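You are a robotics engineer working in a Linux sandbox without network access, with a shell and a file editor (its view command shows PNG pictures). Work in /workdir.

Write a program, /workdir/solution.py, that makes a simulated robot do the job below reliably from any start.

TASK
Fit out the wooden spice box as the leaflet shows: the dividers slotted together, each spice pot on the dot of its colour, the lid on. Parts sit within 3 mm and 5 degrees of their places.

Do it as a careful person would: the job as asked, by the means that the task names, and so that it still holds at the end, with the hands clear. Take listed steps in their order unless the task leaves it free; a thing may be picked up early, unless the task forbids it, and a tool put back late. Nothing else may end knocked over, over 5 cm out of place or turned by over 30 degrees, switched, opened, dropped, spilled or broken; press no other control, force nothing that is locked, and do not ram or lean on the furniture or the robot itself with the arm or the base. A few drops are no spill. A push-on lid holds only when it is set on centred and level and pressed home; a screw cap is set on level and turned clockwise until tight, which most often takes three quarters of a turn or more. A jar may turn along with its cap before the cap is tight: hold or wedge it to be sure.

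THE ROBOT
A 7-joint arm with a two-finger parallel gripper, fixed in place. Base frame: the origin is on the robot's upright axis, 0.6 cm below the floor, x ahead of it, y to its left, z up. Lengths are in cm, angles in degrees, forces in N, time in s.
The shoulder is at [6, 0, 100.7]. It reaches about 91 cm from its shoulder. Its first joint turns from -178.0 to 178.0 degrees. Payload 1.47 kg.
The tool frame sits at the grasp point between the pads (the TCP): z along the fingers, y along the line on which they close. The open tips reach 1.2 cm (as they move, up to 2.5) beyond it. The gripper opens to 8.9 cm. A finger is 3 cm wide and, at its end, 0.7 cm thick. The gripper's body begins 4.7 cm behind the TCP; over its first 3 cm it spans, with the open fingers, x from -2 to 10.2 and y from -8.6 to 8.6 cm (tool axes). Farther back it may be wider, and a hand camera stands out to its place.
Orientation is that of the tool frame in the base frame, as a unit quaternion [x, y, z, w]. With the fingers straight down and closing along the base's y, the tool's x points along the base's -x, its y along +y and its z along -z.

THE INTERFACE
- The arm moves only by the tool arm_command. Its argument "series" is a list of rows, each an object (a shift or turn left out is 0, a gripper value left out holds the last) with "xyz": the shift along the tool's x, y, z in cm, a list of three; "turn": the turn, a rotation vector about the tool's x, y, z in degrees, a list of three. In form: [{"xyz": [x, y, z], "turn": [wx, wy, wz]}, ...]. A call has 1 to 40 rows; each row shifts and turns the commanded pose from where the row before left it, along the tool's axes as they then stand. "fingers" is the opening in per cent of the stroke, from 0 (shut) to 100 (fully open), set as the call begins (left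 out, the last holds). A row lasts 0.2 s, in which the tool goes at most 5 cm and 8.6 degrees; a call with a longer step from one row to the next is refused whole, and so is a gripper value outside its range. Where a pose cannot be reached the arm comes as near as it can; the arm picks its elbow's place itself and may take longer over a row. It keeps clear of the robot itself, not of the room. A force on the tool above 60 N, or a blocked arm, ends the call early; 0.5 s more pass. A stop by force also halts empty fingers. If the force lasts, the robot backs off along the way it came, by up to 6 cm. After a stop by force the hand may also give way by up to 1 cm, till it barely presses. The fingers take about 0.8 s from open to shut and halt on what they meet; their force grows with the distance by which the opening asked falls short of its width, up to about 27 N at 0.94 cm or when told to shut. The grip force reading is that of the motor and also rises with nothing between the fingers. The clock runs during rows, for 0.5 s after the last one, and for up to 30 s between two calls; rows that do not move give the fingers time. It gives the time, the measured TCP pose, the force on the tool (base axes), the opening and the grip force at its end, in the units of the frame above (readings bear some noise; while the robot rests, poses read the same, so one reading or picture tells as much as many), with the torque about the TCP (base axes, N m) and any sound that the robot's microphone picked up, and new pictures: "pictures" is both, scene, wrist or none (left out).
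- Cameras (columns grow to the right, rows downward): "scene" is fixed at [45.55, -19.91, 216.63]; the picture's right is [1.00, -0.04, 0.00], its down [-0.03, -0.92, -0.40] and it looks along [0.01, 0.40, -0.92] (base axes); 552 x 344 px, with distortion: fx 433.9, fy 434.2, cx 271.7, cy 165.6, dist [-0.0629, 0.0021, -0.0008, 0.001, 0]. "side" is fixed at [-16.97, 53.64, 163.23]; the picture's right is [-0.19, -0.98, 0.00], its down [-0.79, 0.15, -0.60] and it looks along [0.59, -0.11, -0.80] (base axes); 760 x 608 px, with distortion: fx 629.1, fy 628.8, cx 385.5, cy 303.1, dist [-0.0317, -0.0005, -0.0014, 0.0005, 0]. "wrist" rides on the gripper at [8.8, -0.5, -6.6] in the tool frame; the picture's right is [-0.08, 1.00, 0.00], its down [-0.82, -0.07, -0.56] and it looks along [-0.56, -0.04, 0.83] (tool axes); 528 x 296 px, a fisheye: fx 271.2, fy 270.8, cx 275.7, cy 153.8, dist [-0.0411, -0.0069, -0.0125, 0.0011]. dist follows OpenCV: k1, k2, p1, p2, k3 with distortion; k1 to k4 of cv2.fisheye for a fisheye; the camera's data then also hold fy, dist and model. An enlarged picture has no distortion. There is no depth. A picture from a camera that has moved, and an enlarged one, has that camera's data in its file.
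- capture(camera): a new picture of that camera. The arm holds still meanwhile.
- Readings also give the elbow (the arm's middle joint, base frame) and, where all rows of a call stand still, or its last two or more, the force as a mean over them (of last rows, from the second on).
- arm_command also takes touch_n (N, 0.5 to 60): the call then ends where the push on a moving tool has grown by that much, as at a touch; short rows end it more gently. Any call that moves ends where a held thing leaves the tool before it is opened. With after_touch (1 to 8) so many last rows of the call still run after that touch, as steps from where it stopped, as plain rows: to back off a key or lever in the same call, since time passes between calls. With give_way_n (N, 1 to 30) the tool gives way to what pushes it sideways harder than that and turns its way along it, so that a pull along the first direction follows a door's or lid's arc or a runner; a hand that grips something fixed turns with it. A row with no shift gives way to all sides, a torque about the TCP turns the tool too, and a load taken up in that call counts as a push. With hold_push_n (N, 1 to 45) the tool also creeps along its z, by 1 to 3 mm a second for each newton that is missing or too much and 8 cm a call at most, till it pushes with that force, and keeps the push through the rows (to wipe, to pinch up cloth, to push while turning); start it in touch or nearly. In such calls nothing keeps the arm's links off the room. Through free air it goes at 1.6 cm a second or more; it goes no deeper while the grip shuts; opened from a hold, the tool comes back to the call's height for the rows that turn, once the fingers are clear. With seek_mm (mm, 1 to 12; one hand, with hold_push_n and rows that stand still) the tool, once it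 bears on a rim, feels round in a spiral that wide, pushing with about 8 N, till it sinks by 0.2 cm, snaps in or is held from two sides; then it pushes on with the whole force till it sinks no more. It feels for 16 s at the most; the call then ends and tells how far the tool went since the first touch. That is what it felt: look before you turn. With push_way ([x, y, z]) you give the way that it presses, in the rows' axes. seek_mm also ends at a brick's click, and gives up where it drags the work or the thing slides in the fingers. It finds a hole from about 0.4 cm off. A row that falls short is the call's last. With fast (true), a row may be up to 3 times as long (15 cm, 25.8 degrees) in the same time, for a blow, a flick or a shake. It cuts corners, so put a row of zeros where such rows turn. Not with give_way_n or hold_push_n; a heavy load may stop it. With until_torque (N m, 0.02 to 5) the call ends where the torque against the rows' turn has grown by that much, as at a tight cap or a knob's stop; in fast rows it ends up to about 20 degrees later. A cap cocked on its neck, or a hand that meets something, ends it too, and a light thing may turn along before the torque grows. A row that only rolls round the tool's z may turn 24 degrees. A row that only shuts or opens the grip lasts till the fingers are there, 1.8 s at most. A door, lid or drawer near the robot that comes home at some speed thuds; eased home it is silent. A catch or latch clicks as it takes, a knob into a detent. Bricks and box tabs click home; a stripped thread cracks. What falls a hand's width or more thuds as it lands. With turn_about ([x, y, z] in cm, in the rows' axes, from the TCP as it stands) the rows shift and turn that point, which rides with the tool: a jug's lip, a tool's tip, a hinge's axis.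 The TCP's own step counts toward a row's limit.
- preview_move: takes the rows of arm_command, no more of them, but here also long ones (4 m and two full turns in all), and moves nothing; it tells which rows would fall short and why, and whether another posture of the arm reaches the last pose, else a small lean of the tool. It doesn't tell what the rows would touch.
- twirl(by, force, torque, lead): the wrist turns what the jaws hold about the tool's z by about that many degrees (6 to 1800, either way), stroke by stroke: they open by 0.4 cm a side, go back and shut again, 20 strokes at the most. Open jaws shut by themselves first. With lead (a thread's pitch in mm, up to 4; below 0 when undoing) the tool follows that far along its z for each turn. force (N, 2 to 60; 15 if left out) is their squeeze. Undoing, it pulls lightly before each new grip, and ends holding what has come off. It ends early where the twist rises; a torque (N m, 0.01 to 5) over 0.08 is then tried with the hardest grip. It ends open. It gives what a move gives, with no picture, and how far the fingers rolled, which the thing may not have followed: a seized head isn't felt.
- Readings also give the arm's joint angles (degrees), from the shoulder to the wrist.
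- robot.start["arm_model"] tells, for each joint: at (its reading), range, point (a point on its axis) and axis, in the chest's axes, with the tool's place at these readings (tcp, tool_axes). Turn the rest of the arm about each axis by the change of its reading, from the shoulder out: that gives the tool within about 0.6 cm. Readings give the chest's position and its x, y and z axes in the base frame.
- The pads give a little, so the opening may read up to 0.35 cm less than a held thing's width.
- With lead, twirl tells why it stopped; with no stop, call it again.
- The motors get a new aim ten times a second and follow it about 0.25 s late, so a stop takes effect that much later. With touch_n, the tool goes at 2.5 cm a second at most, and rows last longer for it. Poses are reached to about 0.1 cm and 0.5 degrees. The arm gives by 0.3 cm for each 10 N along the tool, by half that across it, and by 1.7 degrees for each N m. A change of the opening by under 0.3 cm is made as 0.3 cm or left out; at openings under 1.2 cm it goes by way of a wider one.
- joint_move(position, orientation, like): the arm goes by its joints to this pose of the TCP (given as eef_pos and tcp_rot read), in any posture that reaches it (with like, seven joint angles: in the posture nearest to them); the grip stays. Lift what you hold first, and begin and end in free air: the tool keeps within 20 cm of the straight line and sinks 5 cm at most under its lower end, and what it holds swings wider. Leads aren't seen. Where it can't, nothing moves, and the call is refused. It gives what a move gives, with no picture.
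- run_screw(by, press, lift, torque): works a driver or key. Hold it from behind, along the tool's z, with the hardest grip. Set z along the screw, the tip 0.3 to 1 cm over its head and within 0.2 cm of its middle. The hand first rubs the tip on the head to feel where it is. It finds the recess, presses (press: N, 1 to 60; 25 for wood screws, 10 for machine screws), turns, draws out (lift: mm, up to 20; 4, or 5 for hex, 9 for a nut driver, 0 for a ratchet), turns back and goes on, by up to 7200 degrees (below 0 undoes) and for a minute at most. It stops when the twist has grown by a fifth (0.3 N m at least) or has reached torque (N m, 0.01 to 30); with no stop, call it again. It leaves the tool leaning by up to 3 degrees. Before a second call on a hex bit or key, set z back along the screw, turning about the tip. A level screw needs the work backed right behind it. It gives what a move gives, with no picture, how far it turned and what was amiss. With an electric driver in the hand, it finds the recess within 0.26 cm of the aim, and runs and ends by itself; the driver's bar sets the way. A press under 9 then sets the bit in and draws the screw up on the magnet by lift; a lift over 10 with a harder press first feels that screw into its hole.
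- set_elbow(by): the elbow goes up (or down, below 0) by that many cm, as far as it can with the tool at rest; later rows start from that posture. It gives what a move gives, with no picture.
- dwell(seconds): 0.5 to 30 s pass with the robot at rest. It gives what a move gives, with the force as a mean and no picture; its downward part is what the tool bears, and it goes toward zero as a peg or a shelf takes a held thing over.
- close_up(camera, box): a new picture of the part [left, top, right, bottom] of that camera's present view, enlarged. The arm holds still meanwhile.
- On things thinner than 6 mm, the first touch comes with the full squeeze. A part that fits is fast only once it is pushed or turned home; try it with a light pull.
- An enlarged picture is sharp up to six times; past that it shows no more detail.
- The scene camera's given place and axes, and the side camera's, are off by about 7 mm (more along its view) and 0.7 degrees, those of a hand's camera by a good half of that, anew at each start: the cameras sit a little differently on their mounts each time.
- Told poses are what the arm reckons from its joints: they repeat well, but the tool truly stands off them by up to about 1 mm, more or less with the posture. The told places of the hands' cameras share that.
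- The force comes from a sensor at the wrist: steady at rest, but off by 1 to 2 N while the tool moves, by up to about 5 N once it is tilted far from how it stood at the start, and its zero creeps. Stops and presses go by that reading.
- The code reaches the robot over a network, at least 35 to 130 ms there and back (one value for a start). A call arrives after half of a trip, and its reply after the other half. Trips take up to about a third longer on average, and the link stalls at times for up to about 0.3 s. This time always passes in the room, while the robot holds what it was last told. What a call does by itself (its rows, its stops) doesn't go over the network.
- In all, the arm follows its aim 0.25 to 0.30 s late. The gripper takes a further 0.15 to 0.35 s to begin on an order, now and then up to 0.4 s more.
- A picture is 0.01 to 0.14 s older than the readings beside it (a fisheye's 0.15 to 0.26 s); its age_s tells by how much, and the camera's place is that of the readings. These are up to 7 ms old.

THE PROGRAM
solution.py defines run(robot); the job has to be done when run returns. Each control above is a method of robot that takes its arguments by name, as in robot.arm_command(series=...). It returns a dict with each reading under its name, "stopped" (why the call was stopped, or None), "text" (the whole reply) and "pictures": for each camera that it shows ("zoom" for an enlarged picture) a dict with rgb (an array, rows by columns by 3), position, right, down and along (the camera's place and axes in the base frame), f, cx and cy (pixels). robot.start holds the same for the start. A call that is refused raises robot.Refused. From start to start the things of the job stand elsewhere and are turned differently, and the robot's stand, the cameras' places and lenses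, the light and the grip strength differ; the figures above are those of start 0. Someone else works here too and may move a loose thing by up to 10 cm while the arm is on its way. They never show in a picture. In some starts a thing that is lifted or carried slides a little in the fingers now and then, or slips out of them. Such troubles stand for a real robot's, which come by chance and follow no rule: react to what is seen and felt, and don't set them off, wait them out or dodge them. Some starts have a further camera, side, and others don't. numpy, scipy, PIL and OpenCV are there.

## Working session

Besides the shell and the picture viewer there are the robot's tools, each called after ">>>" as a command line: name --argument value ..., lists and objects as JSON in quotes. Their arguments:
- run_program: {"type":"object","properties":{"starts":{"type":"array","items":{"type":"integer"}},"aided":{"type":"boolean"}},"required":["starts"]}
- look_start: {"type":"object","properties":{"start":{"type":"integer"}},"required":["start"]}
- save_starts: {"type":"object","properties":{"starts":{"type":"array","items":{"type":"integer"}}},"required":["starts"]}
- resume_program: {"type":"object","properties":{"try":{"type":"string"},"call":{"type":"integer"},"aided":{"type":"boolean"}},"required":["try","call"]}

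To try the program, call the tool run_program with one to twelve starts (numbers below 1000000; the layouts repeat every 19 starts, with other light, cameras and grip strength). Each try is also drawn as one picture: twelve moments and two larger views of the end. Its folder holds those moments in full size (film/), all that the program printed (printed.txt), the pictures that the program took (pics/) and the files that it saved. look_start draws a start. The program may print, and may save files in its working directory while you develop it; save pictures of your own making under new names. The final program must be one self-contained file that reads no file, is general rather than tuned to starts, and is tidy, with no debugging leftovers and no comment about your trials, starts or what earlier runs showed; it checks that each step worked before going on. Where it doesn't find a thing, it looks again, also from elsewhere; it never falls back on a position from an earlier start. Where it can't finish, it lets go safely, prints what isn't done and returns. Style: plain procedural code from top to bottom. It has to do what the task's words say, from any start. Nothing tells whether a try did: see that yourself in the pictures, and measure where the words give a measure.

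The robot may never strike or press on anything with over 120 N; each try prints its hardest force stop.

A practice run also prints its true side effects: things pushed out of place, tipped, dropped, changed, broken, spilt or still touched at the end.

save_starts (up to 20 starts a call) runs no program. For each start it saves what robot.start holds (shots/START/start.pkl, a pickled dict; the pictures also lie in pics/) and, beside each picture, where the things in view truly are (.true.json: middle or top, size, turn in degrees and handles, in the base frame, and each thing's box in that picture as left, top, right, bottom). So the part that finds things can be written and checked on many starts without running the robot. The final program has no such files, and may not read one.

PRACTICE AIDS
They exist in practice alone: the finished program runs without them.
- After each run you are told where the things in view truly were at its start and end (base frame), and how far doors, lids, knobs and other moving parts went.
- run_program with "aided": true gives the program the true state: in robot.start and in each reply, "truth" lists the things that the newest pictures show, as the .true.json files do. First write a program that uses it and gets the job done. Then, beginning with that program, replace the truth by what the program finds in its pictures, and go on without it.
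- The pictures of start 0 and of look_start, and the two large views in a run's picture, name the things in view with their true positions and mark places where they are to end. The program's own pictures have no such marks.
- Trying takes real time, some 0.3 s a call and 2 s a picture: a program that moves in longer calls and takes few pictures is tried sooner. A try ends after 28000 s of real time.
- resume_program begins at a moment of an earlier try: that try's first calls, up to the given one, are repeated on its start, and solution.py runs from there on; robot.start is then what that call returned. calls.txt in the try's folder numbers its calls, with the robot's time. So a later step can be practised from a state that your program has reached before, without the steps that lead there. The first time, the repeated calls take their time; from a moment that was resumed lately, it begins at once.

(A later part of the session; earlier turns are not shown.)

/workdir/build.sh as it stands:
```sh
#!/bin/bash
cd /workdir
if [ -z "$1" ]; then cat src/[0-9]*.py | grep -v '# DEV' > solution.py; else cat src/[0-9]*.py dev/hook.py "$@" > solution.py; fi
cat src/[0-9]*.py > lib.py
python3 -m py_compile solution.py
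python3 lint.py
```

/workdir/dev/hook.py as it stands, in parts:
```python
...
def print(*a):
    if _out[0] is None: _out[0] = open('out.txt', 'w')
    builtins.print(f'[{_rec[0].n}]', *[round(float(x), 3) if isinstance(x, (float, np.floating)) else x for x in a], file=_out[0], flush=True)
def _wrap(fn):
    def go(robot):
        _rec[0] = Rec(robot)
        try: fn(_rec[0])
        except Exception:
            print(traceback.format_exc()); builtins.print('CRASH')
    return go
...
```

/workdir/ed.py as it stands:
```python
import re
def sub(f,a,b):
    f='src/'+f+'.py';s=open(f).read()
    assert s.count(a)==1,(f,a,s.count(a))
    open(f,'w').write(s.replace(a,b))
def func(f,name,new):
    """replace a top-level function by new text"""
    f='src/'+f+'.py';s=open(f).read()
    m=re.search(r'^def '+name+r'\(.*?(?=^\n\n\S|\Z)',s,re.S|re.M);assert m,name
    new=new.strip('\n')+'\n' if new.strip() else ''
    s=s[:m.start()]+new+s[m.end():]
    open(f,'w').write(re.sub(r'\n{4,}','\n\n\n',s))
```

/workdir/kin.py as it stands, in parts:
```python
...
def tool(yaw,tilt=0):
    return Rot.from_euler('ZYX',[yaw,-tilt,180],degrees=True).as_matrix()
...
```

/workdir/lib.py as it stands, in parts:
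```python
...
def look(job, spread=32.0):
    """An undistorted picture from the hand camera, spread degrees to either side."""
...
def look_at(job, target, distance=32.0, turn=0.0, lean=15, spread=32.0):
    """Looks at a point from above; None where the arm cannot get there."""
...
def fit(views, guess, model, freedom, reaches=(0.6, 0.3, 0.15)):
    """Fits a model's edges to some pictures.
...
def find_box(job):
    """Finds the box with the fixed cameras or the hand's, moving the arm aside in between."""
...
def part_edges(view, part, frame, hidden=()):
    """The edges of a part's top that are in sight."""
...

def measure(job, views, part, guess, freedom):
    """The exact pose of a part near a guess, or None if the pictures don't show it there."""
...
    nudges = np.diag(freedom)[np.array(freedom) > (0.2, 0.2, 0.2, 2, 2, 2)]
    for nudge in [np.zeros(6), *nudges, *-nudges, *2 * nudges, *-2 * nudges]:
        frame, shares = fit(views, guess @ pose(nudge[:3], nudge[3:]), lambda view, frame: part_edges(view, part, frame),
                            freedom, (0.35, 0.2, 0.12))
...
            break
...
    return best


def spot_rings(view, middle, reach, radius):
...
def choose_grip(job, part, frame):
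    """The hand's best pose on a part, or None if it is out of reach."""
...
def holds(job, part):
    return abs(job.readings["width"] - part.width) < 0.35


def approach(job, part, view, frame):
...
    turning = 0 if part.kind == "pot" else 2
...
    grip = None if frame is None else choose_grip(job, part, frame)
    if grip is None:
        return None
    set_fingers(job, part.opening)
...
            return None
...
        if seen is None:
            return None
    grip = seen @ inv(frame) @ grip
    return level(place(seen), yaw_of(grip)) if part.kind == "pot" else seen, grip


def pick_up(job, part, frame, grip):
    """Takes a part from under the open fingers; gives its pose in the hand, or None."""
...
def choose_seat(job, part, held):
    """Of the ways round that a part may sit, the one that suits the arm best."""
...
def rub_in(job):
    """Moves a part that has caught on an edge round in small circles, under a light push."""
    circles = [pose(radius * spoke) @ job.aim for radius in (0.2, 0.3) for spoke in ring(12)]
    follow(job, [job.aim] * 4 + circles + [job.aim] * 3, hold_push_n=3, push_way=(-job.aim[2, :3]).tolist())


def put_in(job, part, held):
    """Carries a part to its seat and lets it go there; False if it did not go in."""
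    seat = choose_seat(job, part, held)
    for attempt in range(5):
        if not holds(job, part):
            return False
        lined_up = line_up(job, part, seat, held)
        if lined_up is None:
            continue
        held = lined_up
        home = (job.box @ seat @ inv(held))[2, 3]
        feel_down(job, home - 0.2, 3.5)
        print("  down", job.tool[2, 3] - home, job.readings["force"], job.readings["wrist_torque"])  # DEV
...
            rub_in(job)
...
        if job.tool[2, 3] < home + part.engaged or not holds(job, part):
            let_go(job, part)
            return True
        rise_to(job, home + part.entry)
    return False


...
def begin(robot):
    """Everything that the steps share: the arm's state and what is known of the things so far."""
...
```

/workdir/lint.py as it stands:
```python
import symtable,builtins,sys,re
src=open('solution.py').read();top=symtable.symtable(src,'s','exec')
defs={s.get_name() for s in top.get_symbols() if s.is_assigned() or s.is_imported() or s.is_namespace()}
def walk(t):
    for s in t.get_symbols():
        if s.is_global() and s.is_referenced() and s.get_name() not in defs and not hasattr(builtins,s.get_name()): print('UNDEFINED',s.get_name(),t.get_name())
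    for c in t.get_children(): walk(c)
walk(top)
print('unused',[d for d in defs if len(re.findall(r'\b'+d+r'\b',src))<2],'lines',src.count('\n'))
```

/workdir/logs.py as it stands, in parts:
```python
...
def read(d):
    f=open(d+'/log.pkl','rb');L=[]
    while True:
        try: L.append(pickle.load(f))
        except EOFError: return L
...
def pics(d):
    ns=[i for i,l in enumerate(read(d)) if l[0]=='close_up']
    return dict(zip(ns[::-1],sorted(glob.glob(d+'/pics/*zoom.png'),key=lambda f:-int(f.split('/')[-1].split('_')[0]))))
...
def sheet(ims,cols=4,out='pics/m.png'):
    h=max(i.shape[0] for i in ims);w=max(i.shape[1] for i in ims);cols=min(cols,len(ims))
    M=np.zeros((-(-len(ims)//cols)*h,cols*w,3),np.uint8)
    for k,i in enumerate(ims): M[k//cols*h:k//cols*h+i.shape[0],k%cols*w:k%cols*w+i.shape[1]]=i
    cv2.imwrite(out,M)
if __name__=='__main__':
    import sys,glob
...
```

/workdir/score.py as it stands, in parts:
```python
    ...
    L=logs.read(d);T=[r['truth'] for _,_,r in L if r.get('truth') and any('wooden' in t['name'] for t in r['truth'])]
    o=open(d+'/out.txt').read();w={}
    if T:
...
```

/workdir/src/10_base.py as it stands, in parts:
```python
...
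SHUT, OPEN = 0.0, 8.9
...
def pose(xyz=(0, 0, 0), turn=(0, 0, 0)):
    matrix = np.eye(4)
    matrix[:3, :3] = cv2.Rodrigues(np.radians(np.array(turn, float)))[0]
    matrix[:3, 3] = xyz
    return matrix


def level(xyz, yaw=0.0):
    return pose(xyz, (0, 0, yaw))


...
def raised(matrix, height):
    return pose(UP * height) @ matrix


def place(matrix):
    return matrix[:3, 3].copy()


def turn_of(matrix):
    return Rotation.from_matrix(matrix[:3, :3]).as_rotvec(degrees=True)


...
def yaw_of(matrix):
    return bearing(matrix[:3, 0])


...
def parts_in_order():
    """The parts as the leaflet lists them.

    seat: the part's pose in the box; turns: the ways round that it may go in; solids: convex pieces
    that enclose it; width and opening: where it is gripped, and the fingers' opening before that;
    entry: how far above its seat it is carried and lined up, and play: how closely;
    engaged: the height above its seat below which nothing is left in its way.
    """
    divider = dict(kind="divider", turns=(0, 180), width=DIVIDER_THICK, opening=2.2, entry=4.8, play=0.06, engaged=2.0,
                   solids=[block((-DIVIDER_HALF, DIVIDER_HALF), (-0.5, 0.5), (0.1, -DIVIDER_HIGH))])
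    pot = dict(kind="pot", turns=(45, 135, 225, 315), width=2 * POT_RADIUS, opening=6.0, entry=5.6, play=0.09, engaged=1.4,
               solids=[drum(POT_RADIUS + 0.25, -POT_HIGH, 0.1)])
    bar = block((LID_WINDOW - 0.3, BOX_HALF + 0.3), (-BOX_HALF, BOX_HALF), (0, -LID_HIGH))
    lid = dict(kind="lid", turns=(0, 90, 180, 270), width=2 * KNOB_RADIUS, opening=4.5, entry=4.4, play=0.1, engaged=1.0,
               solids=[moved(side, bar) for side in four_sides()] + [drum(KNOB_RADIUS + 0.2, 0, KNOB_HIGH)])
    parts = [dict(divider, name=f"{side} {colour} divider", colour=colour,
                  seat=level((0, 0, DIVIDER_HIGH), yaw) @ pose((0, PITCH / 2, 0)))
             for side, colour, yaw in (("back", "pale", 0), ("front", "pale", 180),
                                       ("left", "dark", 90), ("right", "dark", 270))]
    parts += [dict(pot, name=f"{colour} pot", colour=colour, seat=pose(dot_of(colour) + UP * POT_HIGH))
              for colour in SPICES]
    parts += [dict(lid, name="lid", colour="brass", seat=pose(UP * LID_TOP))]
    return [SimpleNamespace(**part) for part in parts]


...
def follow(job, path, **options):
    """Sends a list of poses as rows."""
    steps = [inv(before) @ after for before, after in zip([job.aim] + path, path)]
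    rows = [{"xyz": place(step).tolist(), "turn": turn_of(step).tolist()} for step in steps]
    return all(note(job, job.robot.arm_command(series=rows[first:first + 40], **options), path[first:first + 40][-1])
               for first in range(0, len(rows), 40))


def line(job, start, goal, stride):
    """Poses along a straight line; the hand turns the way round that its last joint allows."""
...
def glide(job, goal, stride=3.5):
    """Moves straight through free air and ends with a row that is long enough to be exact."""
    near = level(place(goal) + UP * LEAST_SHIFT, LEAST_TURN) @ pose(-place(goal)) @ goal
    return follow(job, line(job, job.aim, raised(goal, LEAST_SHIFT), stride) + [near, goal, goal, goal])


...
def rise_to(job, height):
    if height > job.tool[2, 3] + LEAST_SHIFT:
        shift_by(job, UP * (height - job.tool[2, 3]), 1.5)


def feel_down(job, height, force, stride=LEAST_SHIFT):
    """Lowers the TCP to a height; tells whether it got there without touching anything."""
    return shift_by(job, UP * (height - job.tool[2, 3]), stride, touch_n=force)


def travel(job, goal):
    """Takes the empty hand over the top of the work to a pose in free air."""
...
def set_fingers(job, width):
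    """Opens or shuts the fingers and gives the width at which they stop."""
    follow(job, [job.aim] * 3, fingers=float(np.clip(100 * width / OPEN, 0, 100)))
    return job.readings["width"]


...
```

View /workdir/pics/m.png

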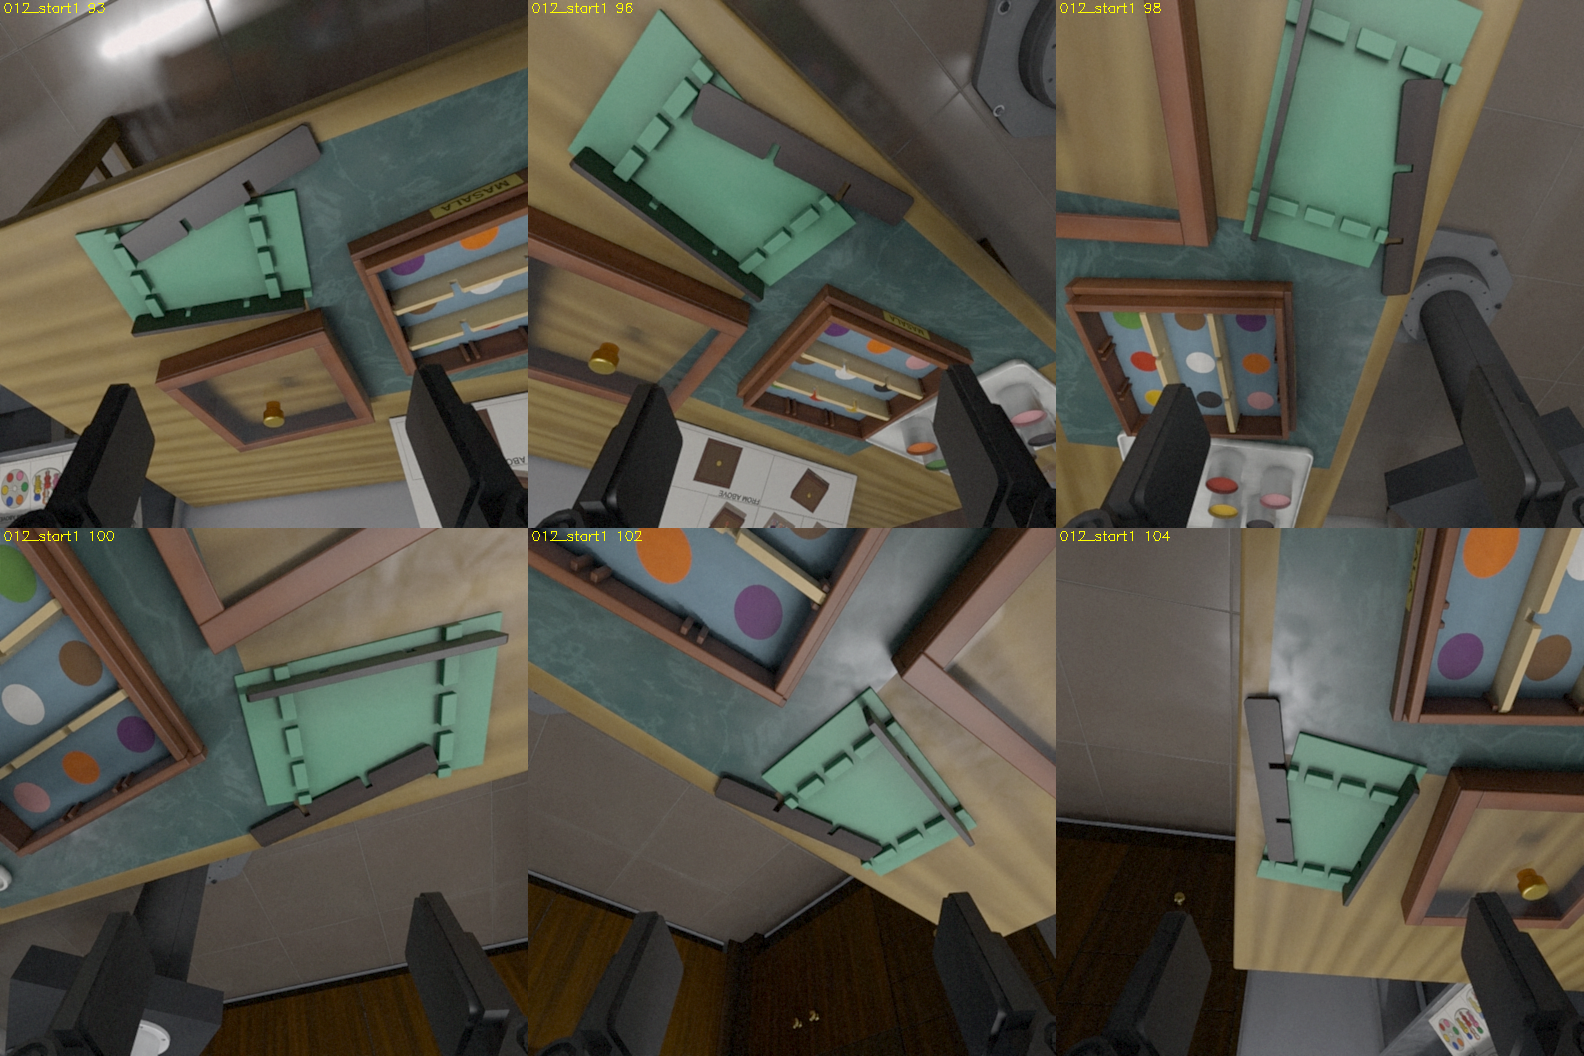

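```bash
cd /workdir
python3 - <<'E'
from ed import *
sub('50_handle','''        if job.tool[2, 3] < home + part.engaged or not holds''','''        if job.tool[2, 3] > home + part.engaged and holds(job, part):
            rub_in(job)
            feel_down(job, min(home, job.tool[2, 3]) - 0.3, 3.5)
            print("EVENT rubbed", part.name, job.tool[2, 3] - home)  # DEV
        if job.tool[2, 3] < home + part.engaged or not holds''')
sub('10_base',"play=0.12, engaged=1.3","play=0.1, engaged=1.0")
func('50_handle','approach','''
def approach(job, part, view, frame):
    """Brings the open fingers over a part, looking again on the way; gives the part's pose and the grip, or None."""
    turning = 0 if part.kind == "pot" else 2
    frame = seen = measure(job, [view], part, frame, (0.3, 0.3, 0, 0, 0, turning))
    grip = None if frame is None else choose_grip(job, part, frame)
    if grip is None:
        return None
    set_fingers(job, part.opening)
    for height in (14, 4.5):
        if not travel(job, raised(seen @ inv(frame) @ grip, height)):
            return None
        seen = measure(job, [view, look(job)], part, seen, (0.2, 0.2, 0.25, 0, 0, turning))
        if seen is None:
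            return None
    grip = seen @ inv(frame) @ grip
    return level(place(seen), yaw_of(grip)) if part.kind == "pot" else seen, grip
''')
func('40_parts','measure','''
def measure(job, views, part, guess, freedom):
    """The exact pose of a part near a guess, or None if the pictures don't show it there."""
    best, best_score = None, 0.45
    nudges = np.diag(freedom)[np.array(freedom) > (0.2, 0.2, 0.2, 2, 2, 2)]
    for nudge in [np.zeros(6), *nudges, *-nudges, *2 * nudges, *-2 * nudges]:
        frame, shares = fit(views, guess @ pose(nudge[:3], nudge[3:]), lambda view, frame: part_edges(view, part, frame),
                            freedom, (0.35, 0.2, 0.12))
        score = shares.min() - 0.02 * (norm(place(frame) - place(guess)) / max(*freedom[:3], 0.25)) ** 2
        if score > best_score:
            best, best_score = frame, score + 0.02
        if best_score > 0.8:
            break
    print("  see", part.name, best_score - .02, *(() if best is None else (place(inv(guess) @ best), turn_of(inv(guess) @ best))))  # DEV
    return best
''')
E
cat > dev/x.py <<'E'
def run(robot):
    job=begin(robot);parts=parts_in_order();find_box(job)
    rng=np.random.default_rng(int(abs(job.box[0,3])*1000))
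    order=[parts[i] for i in (0,2,*rng.permutation(range(4,13))[:5],1,3)]
    if parts[8] not in order[2:7]: order[3]=parts[8]
    for part in order:
        T=[t for t in robot.dwell(seconds=.5).get('truth',[])+robot.capture(camera='scene')['truth'] if part.colour+' ' in t['name'] and part.kind in t['name'] and t['tilt']<2]
        if not T: continue
        t=T[0];frame=level(np.add(t['centre'],(0,0,2.2 if part.kind=='pot' else 1.5)),t['yaw'])
        job.pots=[level(t['centre']) for t in job.readings['truth'] if 'spice pot' in t['name']]
        grip=choose_grip(job,part,frame)
        if grip is None: continue
        set_fingers(job,part.opening);travel(job,raised(grip,4.5))
        if part.kind=='pot': frame=level(place(frame),yaw_of(grip))
        held=pick_up(job,part,frame,grip)
        if held is None: continue
        path=line(job,job.aim,raised(job.box@choose_seat(job,part,held),part.entry)@inv(held),2.5)
        k=int(len(path)*rng.random()**2*(.5 if part.kind=='pot' else .8))
        if part.kind=='pot':
            tilt=pose(turn=(rng.uniform(-25,25),rng.choice([-35,35]),0));path=[raised(p,1)@tilt for p in path];glide(job,path[0])
        if k: follow(job,path[:k])
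        follow(job,path[k:k+3],fingers=100*(part.width+1.5)/OPEN)
        where=np.r_[path[k][:2,3],job.table+2];set_fingers(job,OPEN)
        ns=[v.n for v in (look_at(job,where,38,turn,-11) for turn in (-150,-90,-30,30,90,150)) if v]
        print('CASE',repr((part.name,where.tolist(),ns)))
    rise_to(job,job.table+25)
run=_wrap(run)
E
sed -i 's/if parts\[8\] not in order\[2:7\]/if all(p is not parts[8] for p in order)/' dev/x.py
./build.sh dev/x.py
```

```text
unused ['_views'] lines 1093
```

>>> run_program --starts '[11,13,15,16]' --aided true

```text
start 11: the program ran to its end; ended at 443 s after 239 calls; force stops 0; side effects: none; picture: runs/014_start11/film.png
truly, at the start (base frame, cm): wooden spice box middle [48.5, -25.5, 76.6], turned -92.0 degrees; pale divider middle [31.4, -50.0, 76.7], turned 84.0 degrees; dark divider middle [38.3, -49.6, 76.7], turned -95.0 degrees; pale divider middle [34.9, -49.3, 76.7], turned -95.0 degrees; dark divider middle [41.7, -49.9, 76.7], turned -95.0 degrees; yellow spice pot middle [53.5, 4.4, 77.2], turned -12.0 degrees; red spice pot middle [44.5, 13.9, 77.2], turned -87.0 degrees; green spice pot middle [45.0, 0.0, 77.2], turned -153.0 degrees; black spice pot middle [34.8, -2.3, 77.2], turned -123.0 degrees; white spice pot middle [45.4, 7.4, 77.2], turned -24.0 degrees; brown spice pot middle [37.5, 16.7, 77.2], turned 48.0 degrees; pink spice pot middle [51.5, -3.7, 77.2], turned 96.0 degrees; orange spice pot middle [53.1, 11.6, 77.2], turned -149.0 degrees; purple spice pot middle [35.2, 8.2, 77.2], turned -3.0 degrees; spice box lid middle [60.5, -54.7, 77.8], turned -91.0 degrees; white parts tray middle [45.2, 6.1, 75.2], turned -94.0 degrees
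truly, at the end (base frame, cm): wooden spice box middle [48.5, -25.5, 76.6], turned -92.0 degrees; pale divider middle [45.7, -32.0, 78.1], turned 95.0 degrees; dark divider middle [37.6, -45.9, 76.8], turned -88.0 degrees; pale divider middle [34.6, -49.3, 76.7], turned -96.0 degrees; dark divider middle [44.9, -48.2, 74.9], turned -95.0 degrees; yellow spice pot middle [55.8, 7.7, 77.7], turned -51.0 degrees; red spice pot middle [40.0, 5.6, 77.4], turned -11.0 degrees; green spice pot middle [52.3, -10.4, 77.0], turned -145.0 degrees; black spice pot middle [34.8, -2.3, 77.2], turned -123.0 degrees; white spice pot middle [47.9, 0.5, 77.4], turned -13.0 degrees; brown spice pot middle [39.9, 12.1, 77.2], turned 90.0 degrees; pink spice pot middle [51.5, -3.7, 77.2], turned 96.0 degrees; orange spice pot middle [53.1, 11.7, 77.2], turned -149.0 degrees; purple spice pot middle [35.1, 8.2, 77.2], turned -3.0 degrees; spice box lid middle [60.5, -54.7, 77.8], turned -91.0 degrees; divider rest middle [36.4, -49.4, 75.4], turned -96.0 degrees

start 13: the program ran to its end; ended at 396 s after 214 calls; force stops 0; side effects: none; picture: runs/014_start13/film.png
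truly, at the start (base frame, cm): wooden spice box middle [55.0, 33.2, 76.9], turned -40.0 degrees; pale divider middle [63.8, 3.4, 77.0], turned 132.0 degrees; dark divider middle [66.4, 5.7, 77.0], turned 132.0 degrees; pale divider middle [68.9, 7.9, 77.0], turned 132.0 degrees; dark divider middle [71.4, 10.2, 77.0], turned 132.0 degrees; yellow spice pot middle [22.1, 47.4, 77.5], turned -8.0 degrees; red spice pot middle [31.6, 48.2, 77.5], turned -165.0 degrees; green spice pot middle [35.9, 56.9, 77.5], turned -108.0 degrees; black spice pot middle [33.0, 37.2, 77.5], turned -71.0 degrees; white spice pot middle [40.3, 50.2, 77.5], turned 133.0 degrees; brown spice pot middle [36.4, 43.8, 77.5], turned -53.0 degrees; pink spice pot middle [27.9, 59.4, 77.5], turned 150.0 degrees; orange spice pot middle [25.9, 53.4, 77.5], turned -38.0 degrees; purple spice pot middle [26.2, 40.1, 77.5], turned -142.0 degrees; spice box lid middle [85.1, 22.1, 78.2], turned -43.0 degrees; white parts tray middle [31.0, 49.0, 75.6], turned -37.0 degrees
truly, at the end (base frame, cm): wooden spice box middle [55.1, 33.1, 76.9], turned -40.0 degrees; pale divider middle [62.3, 12.4, 78.2], turned 141.0 degrees; dark divider middle [66.4, 5.7, 77.0], turned 132.0 degrees; pale divider middle [68.9, 8.0, 77.0], turned 132.0 degrees; dark divider middle [71.4, 10.2, 77.0], turned 132.0 degrees; yellow spice pot middle [22.1, 47.4, 77.5], turned -8.0 degrees; red spice pot middle [30.4, 42.6, 77.8], turned -78.0 degrees; green spice pot middle [44.3, 50.3, 77.8], turned -169.0 degrees; black spice pot middle [33.0, 37.2, 77.5], turned -71.0 degrees; white spice pot middle [46.2, 43.9, 77.8], turned 131.0 degrees; brown spice pot middle [37.4, 41.1, 77.5], turned -62.0 degrees;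 pink spice pot middle [27.7, 60.9, 77.5], turned 154.0 degrees; orange spice pot middle [27.7, 56.0, 77.5], turned -32.0 degrees; purple spice pot middle [26.1, 40.0, 77.5], turned -142.0 degrees; spice box lid middle [85.1, 22.1, 78.2], turned -43.0 degrees; divider rest middle [67.6, 6.8, 75.7], turned -48.0 degrees

start 15: the program ran to its end; ended at 501 s after 265 calls; force stops 0; side effects: masala purple was dropped, not set down; picture: runs/014_start15/film.png
truly, at the start (base frame, cm): wooden spice box middle [52.2, 21.7, 77.0], turned -41.0 degrees; pale divider middle [66.3, -3.1, 77.1], turned 130.0 degrees; dark divider middle [58.4, -9.6, 77.1], turned -50.0 degrees; pale divider middle [61.1, -7.4, 77.1], turned 130.0 degrees; dark divider middle [63.7, -5.2, 77.1], turned -50.0 degrees; yellow spice pot middle [42.6, 41.7, 77.5], turned 112.0 degrees; red spice pot middle [27.2, 55.8, 77.5], turned 8.0 degrees; green spice pot middle [29.6, 43.4, 77.5], turned -141.0 degrees; black spice pot middle [33.4, 36.8, 77.5], turned -53.0 degrees; white spice pot middle [29.9, 30.5, 77.5], turned -159.0 degrees; brown spice pot middle [36.5, 47.5, 77.5], turned 52.0 degrees; pink spice pot middle [22.1, 46.1, 77.5], turned 21.0 degrees; orange spice pot middle [22.2, 38.3, 77.5], turned 129.0 degrees; purple spice pot middle [15.5, 43.2, 77.5], turned -131.0 degrees; spice box lid middle [78.9, 8.9, 78.2], turned -49.0 degrees; divider rest middle [62.4, -6.3, 75.8], turned -50.0 degrees
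truly, at the end (base frame, cm): wooden spice box middle [52.2, 21.7, 77.0], turned -41.0 degrees; pale divider middle [66.6, 2.2, 75.3], turned 136.0 degrees; dark divider middle [58.8, 3.4, 76.5], turned -7.0 degrees; pale divider middle [54.3, 0.4, 76.7], turned 134.0 degrees; dark divider middle [59.2, 4.5, 78.7], turned -8.0 degrees; yellow spice pot middle [42.6, 41.7, 77.5], turned 112.0 degrees; red spice pot middle [29.8, 58.0, 77.8], turned -96.0 degrees; green spice pot middle [29.4, 43.2, 77.5], turned -141.0 degrees; black spice pot middle [33.8, 36.8, 77.5], turned -56.0 degrees; white spice pot middle [41.8, 31.8, 77.4], turned 124.0 degrees; brown spice pot middle [36.5, 47.4, 77.5], turned 52.0 degrees; pink spice pot middle [28.9, 37.3, 77.8], turned -14.0 degrees; orange spice pot middle [27.3, 32.8, 77.5], turned 133.0 degrees; purple spice pot middle [13.7, 43.3, 77.5], turned -136.0 degrees; spice box lid middle [78.9, 8.9, 78.2], turned -49.0 degrees; divider rest middle [62.3, -6.5, 75.8], turned -49.0 degrees

start 16: the program ran to its end; ended at 462 s after 250 calls; force stops 0; side effects: masala green was dropped, not set down; picture: runs/014_start16/film.png
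truly, at the start (base frame, cm): wooden spice box middle [49.8, -8.5, 76.5], turned -84.0 degrees; pale divider middle [46.3, -37.5, 76.6], turned -83.0 degrees; dark divider middle [39.6, -38.3, 76.6], turned 97.0 degrees; pale divider middle [43.0, -37.9, 76.6], turned 97.0 degrees; dark divider middle [36.2, -38.7, 76.6], turned -83.0 degrees; yellow spice pot middle [38.2, 12.0, 77.1], turned 96.0 degrees; red spice pot middle [43.1, 23.8, 77.1], turned 5.0 degrees; green spice pot middle [50.9, 29.1, 77.1], turned 107.0 degrees; black spice pot middle [34.9, 31.1, 77.1], turned 47.0 degrees; white spice pot middle [52.8, 22.0, 77.1], turned 73.0 degrees; brown spice pot middle [35.3, 18.8, 77.1], turned 53.0 degrees; pink spice pot middle [42.5, 30.4, 77.1], turned -62.0 degrees; orange spice pot middle [52.6, 15.1, 77.1], turned 46.0 degrees; purple spice pot middle [46.2, 15.7, 77.1], turned -37.0 degrees; spice box lid middle [65.1, -35.0, 77.8], turned -80.0 degrees; white parts tray middle [44.5, 21.9, 75.2], turned -84.0 degrees
truly, at the end (base frame, cm): wooden spice box middle [49.8, -8.5, 76.5], turned -84.0 degrees; pale divider middle [47.7, -27.3, 77.2], turned -80.0 degrees; dark divider middle [38.5, -36.8, 76.4], turned 100.0 degrees; pale divider middle [45.6, -23.9, 78.6], turned 103.0 degrees; dark divider middle [36.2, -38.7, 76.6], turned -83.0 degrees; yellow spice pot middle [49.3, 5.2, 77.6], turned 99.0 degrees; red spice pot middle [43.1, 23.8, 77.1], turned 5.0 degrees; green spice pot middle [56.3, 10.8, 77.6], turned 146.0 degrees; black spice pot middle [38.8, 27.2, 77.1], turned 51.0 degrees; white spice pot middle [53.4, 22.0, 77.1], turned 73.0 degrees; brown spice pot middle [35.3, 18.8, 77.1], turned 53.0 degrees; pink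 spice pot middle [44.2, 30.8, 77.1], turned -48.0 degrees; orange spice pot middle [52.5, 15.3, 77.1], turned 48.0 degrees; purple spice pot middle [46.2, 15.7, 77.1], turned -37.0 degrees; spice box lid middle [65.1, -35.0, 77.8], turned -80.0 degrees; divider rest middle [41.3, -38.1, 75.3], turned -83.0 degrees
```

```bash
cd /workdir && cat > cases.py <<'E'
import logs,glob,numpy as np
from types import SimpleNamespace as NS
def cases():
    C=[]
    for d in sorted(glob.glob('runs/014_*'))+['runs/012_start1','runs/012_start6']:
        L=logs.read(d)
        if '012' in d: X=[('left dark divider',[66.5,-4,76.5],[93,96,98,100,102,104])] if 'start1' in d else [('left dark divider',[64,-9,77],[125,127,129,131,133,135])]
        else: X=[eval(l.split('CASE')[1]) for l in open(d+'/out.txt') if 'CASE' in l]
        for name,where,ns in X:
            col,kind=name.split()[-2:]
            T=[]
            for n in ns:
                for t in L[n][2]['truth']:
                    if t['name'].startswith(col+' ') and kind in t['name'] and all(np.linalg.norm(np.subtract(t['centre'],u['centre']))>.3 for u in T): T.append(t)
            C.append(NS(d=d,name=name,where=np.array(where),ns=ns,truth=T,kind=kind))
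    return C
if __name__=='__main__':
    import cv2
    ims=[]
    for i,c in enumerate(cases()):
        print(i,c.d[9:],c.name[-12:],len(c.ns),[(t['tilt'],round(t['centre'][2]-c.where[2]+2,1),round(float(np.linalg.norm((t['centre']-c.where)[:2])))) for t in c.truth])
        if max(t['tilt'] for t in c.truth)>5:
            im=cv2.resize(np.uint8(255*(cv2.imread(logs.pics(c.d)[c.ns[1]])[40:440,64:464]/255)**.7),(300,300),interpolation=cv2.INTER_AREA);cv2.putText(im,f'{i} {c.name}',(3,12),0,.45,(0,255,255),1);ims.append(im)
    logs.sheet(ims,6)
E
python3 cases.py | sed 's/np.float64//g'
```

```text
0 start11 pale divider 6 [(92, (3.5), 4), (0, (2.1), 16)]
1 start11 dark divider 6 [(90, (2.2), 3), (0, (2.1), 6)]
2 start11 green pot 6 [(90, (2.4), 6)]
3 start11 red pot 6 [(90, (2.8), 6)]
4 start11 white pot 6 [(90, (2.8), 1)]
5 start11 brown pot 6 [(0, (2.6), 3)]
6 start11 yellow pot 6 [(79, (3.1), 6)]
7 start11 dark divider 6 [(90, (2.2), 6), (90, (0.3), 3)]
8 start13 pale divider 6 [(4, (3.1), 3), (0, (1.9), 6)]
9 start13 brown pot 6 [(0, (2.4), 2)]
10 start13 white pot 6 [(21, (2.7), 4)]
11 start13 orange pot 6 [(0, (2.4), 6)]
12 start13 green pot 6 [(90, (2.6), 9)]
13 start13 red pot 6 [(90, (2.7), 5)]
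14 start15 pale divider 6 [(90, (0.3), 3), (0, (2.1), 11)]
15 start15 dark divider 6 [(90, (3.9), 4), (0, (2.1), 7)]
16 start15 red pot 6 [(90, (2.8), 15)]
17 start15 pink pot 6 [(90, (2.8), 7)]
18 start15 white pot 6 [(90, (2.4), 8)]
19 start15 orange pot 6 [(0, (2.5), 1)]
20 start15 purple pot 6 [(0, (2.5), 4)]
21 start15 pale divider 6 [(90, (0.3), 9), (95, (1.7), 4)]
22 start15 dark divider 6 [(96, (1.5), 2), (17, (3.7), 2)]
23 start16 pale divider 6 [(83, (2.6), 2), (0, (2.0), 12)]
24 start16 dark divider 6 [(90, (1.8), 2), (0, (2.0), 5)]
25 start16 yellow pot 6 [(45, (3.0), 3)]
26 start16 black pot 6 [(0, (2.5), 3)]
27 start16 white pot 6 [(0, (2.5), 2)]
28 start16 green pot 6 [(15, (3.0), 3)]
29 start16 pink pot 6 [(0, (2.5), 3)]
30 start16 pale divider 6 [(91, (2.6), 4), (89, (4.0), 1)]
31 start1 dark divider 6 [(96, (0.9), 4), (0, (2.1), 10)]
32 start6 dark divider 6 [(0, (2.0), 2), (0, (2.2), 35)]
```

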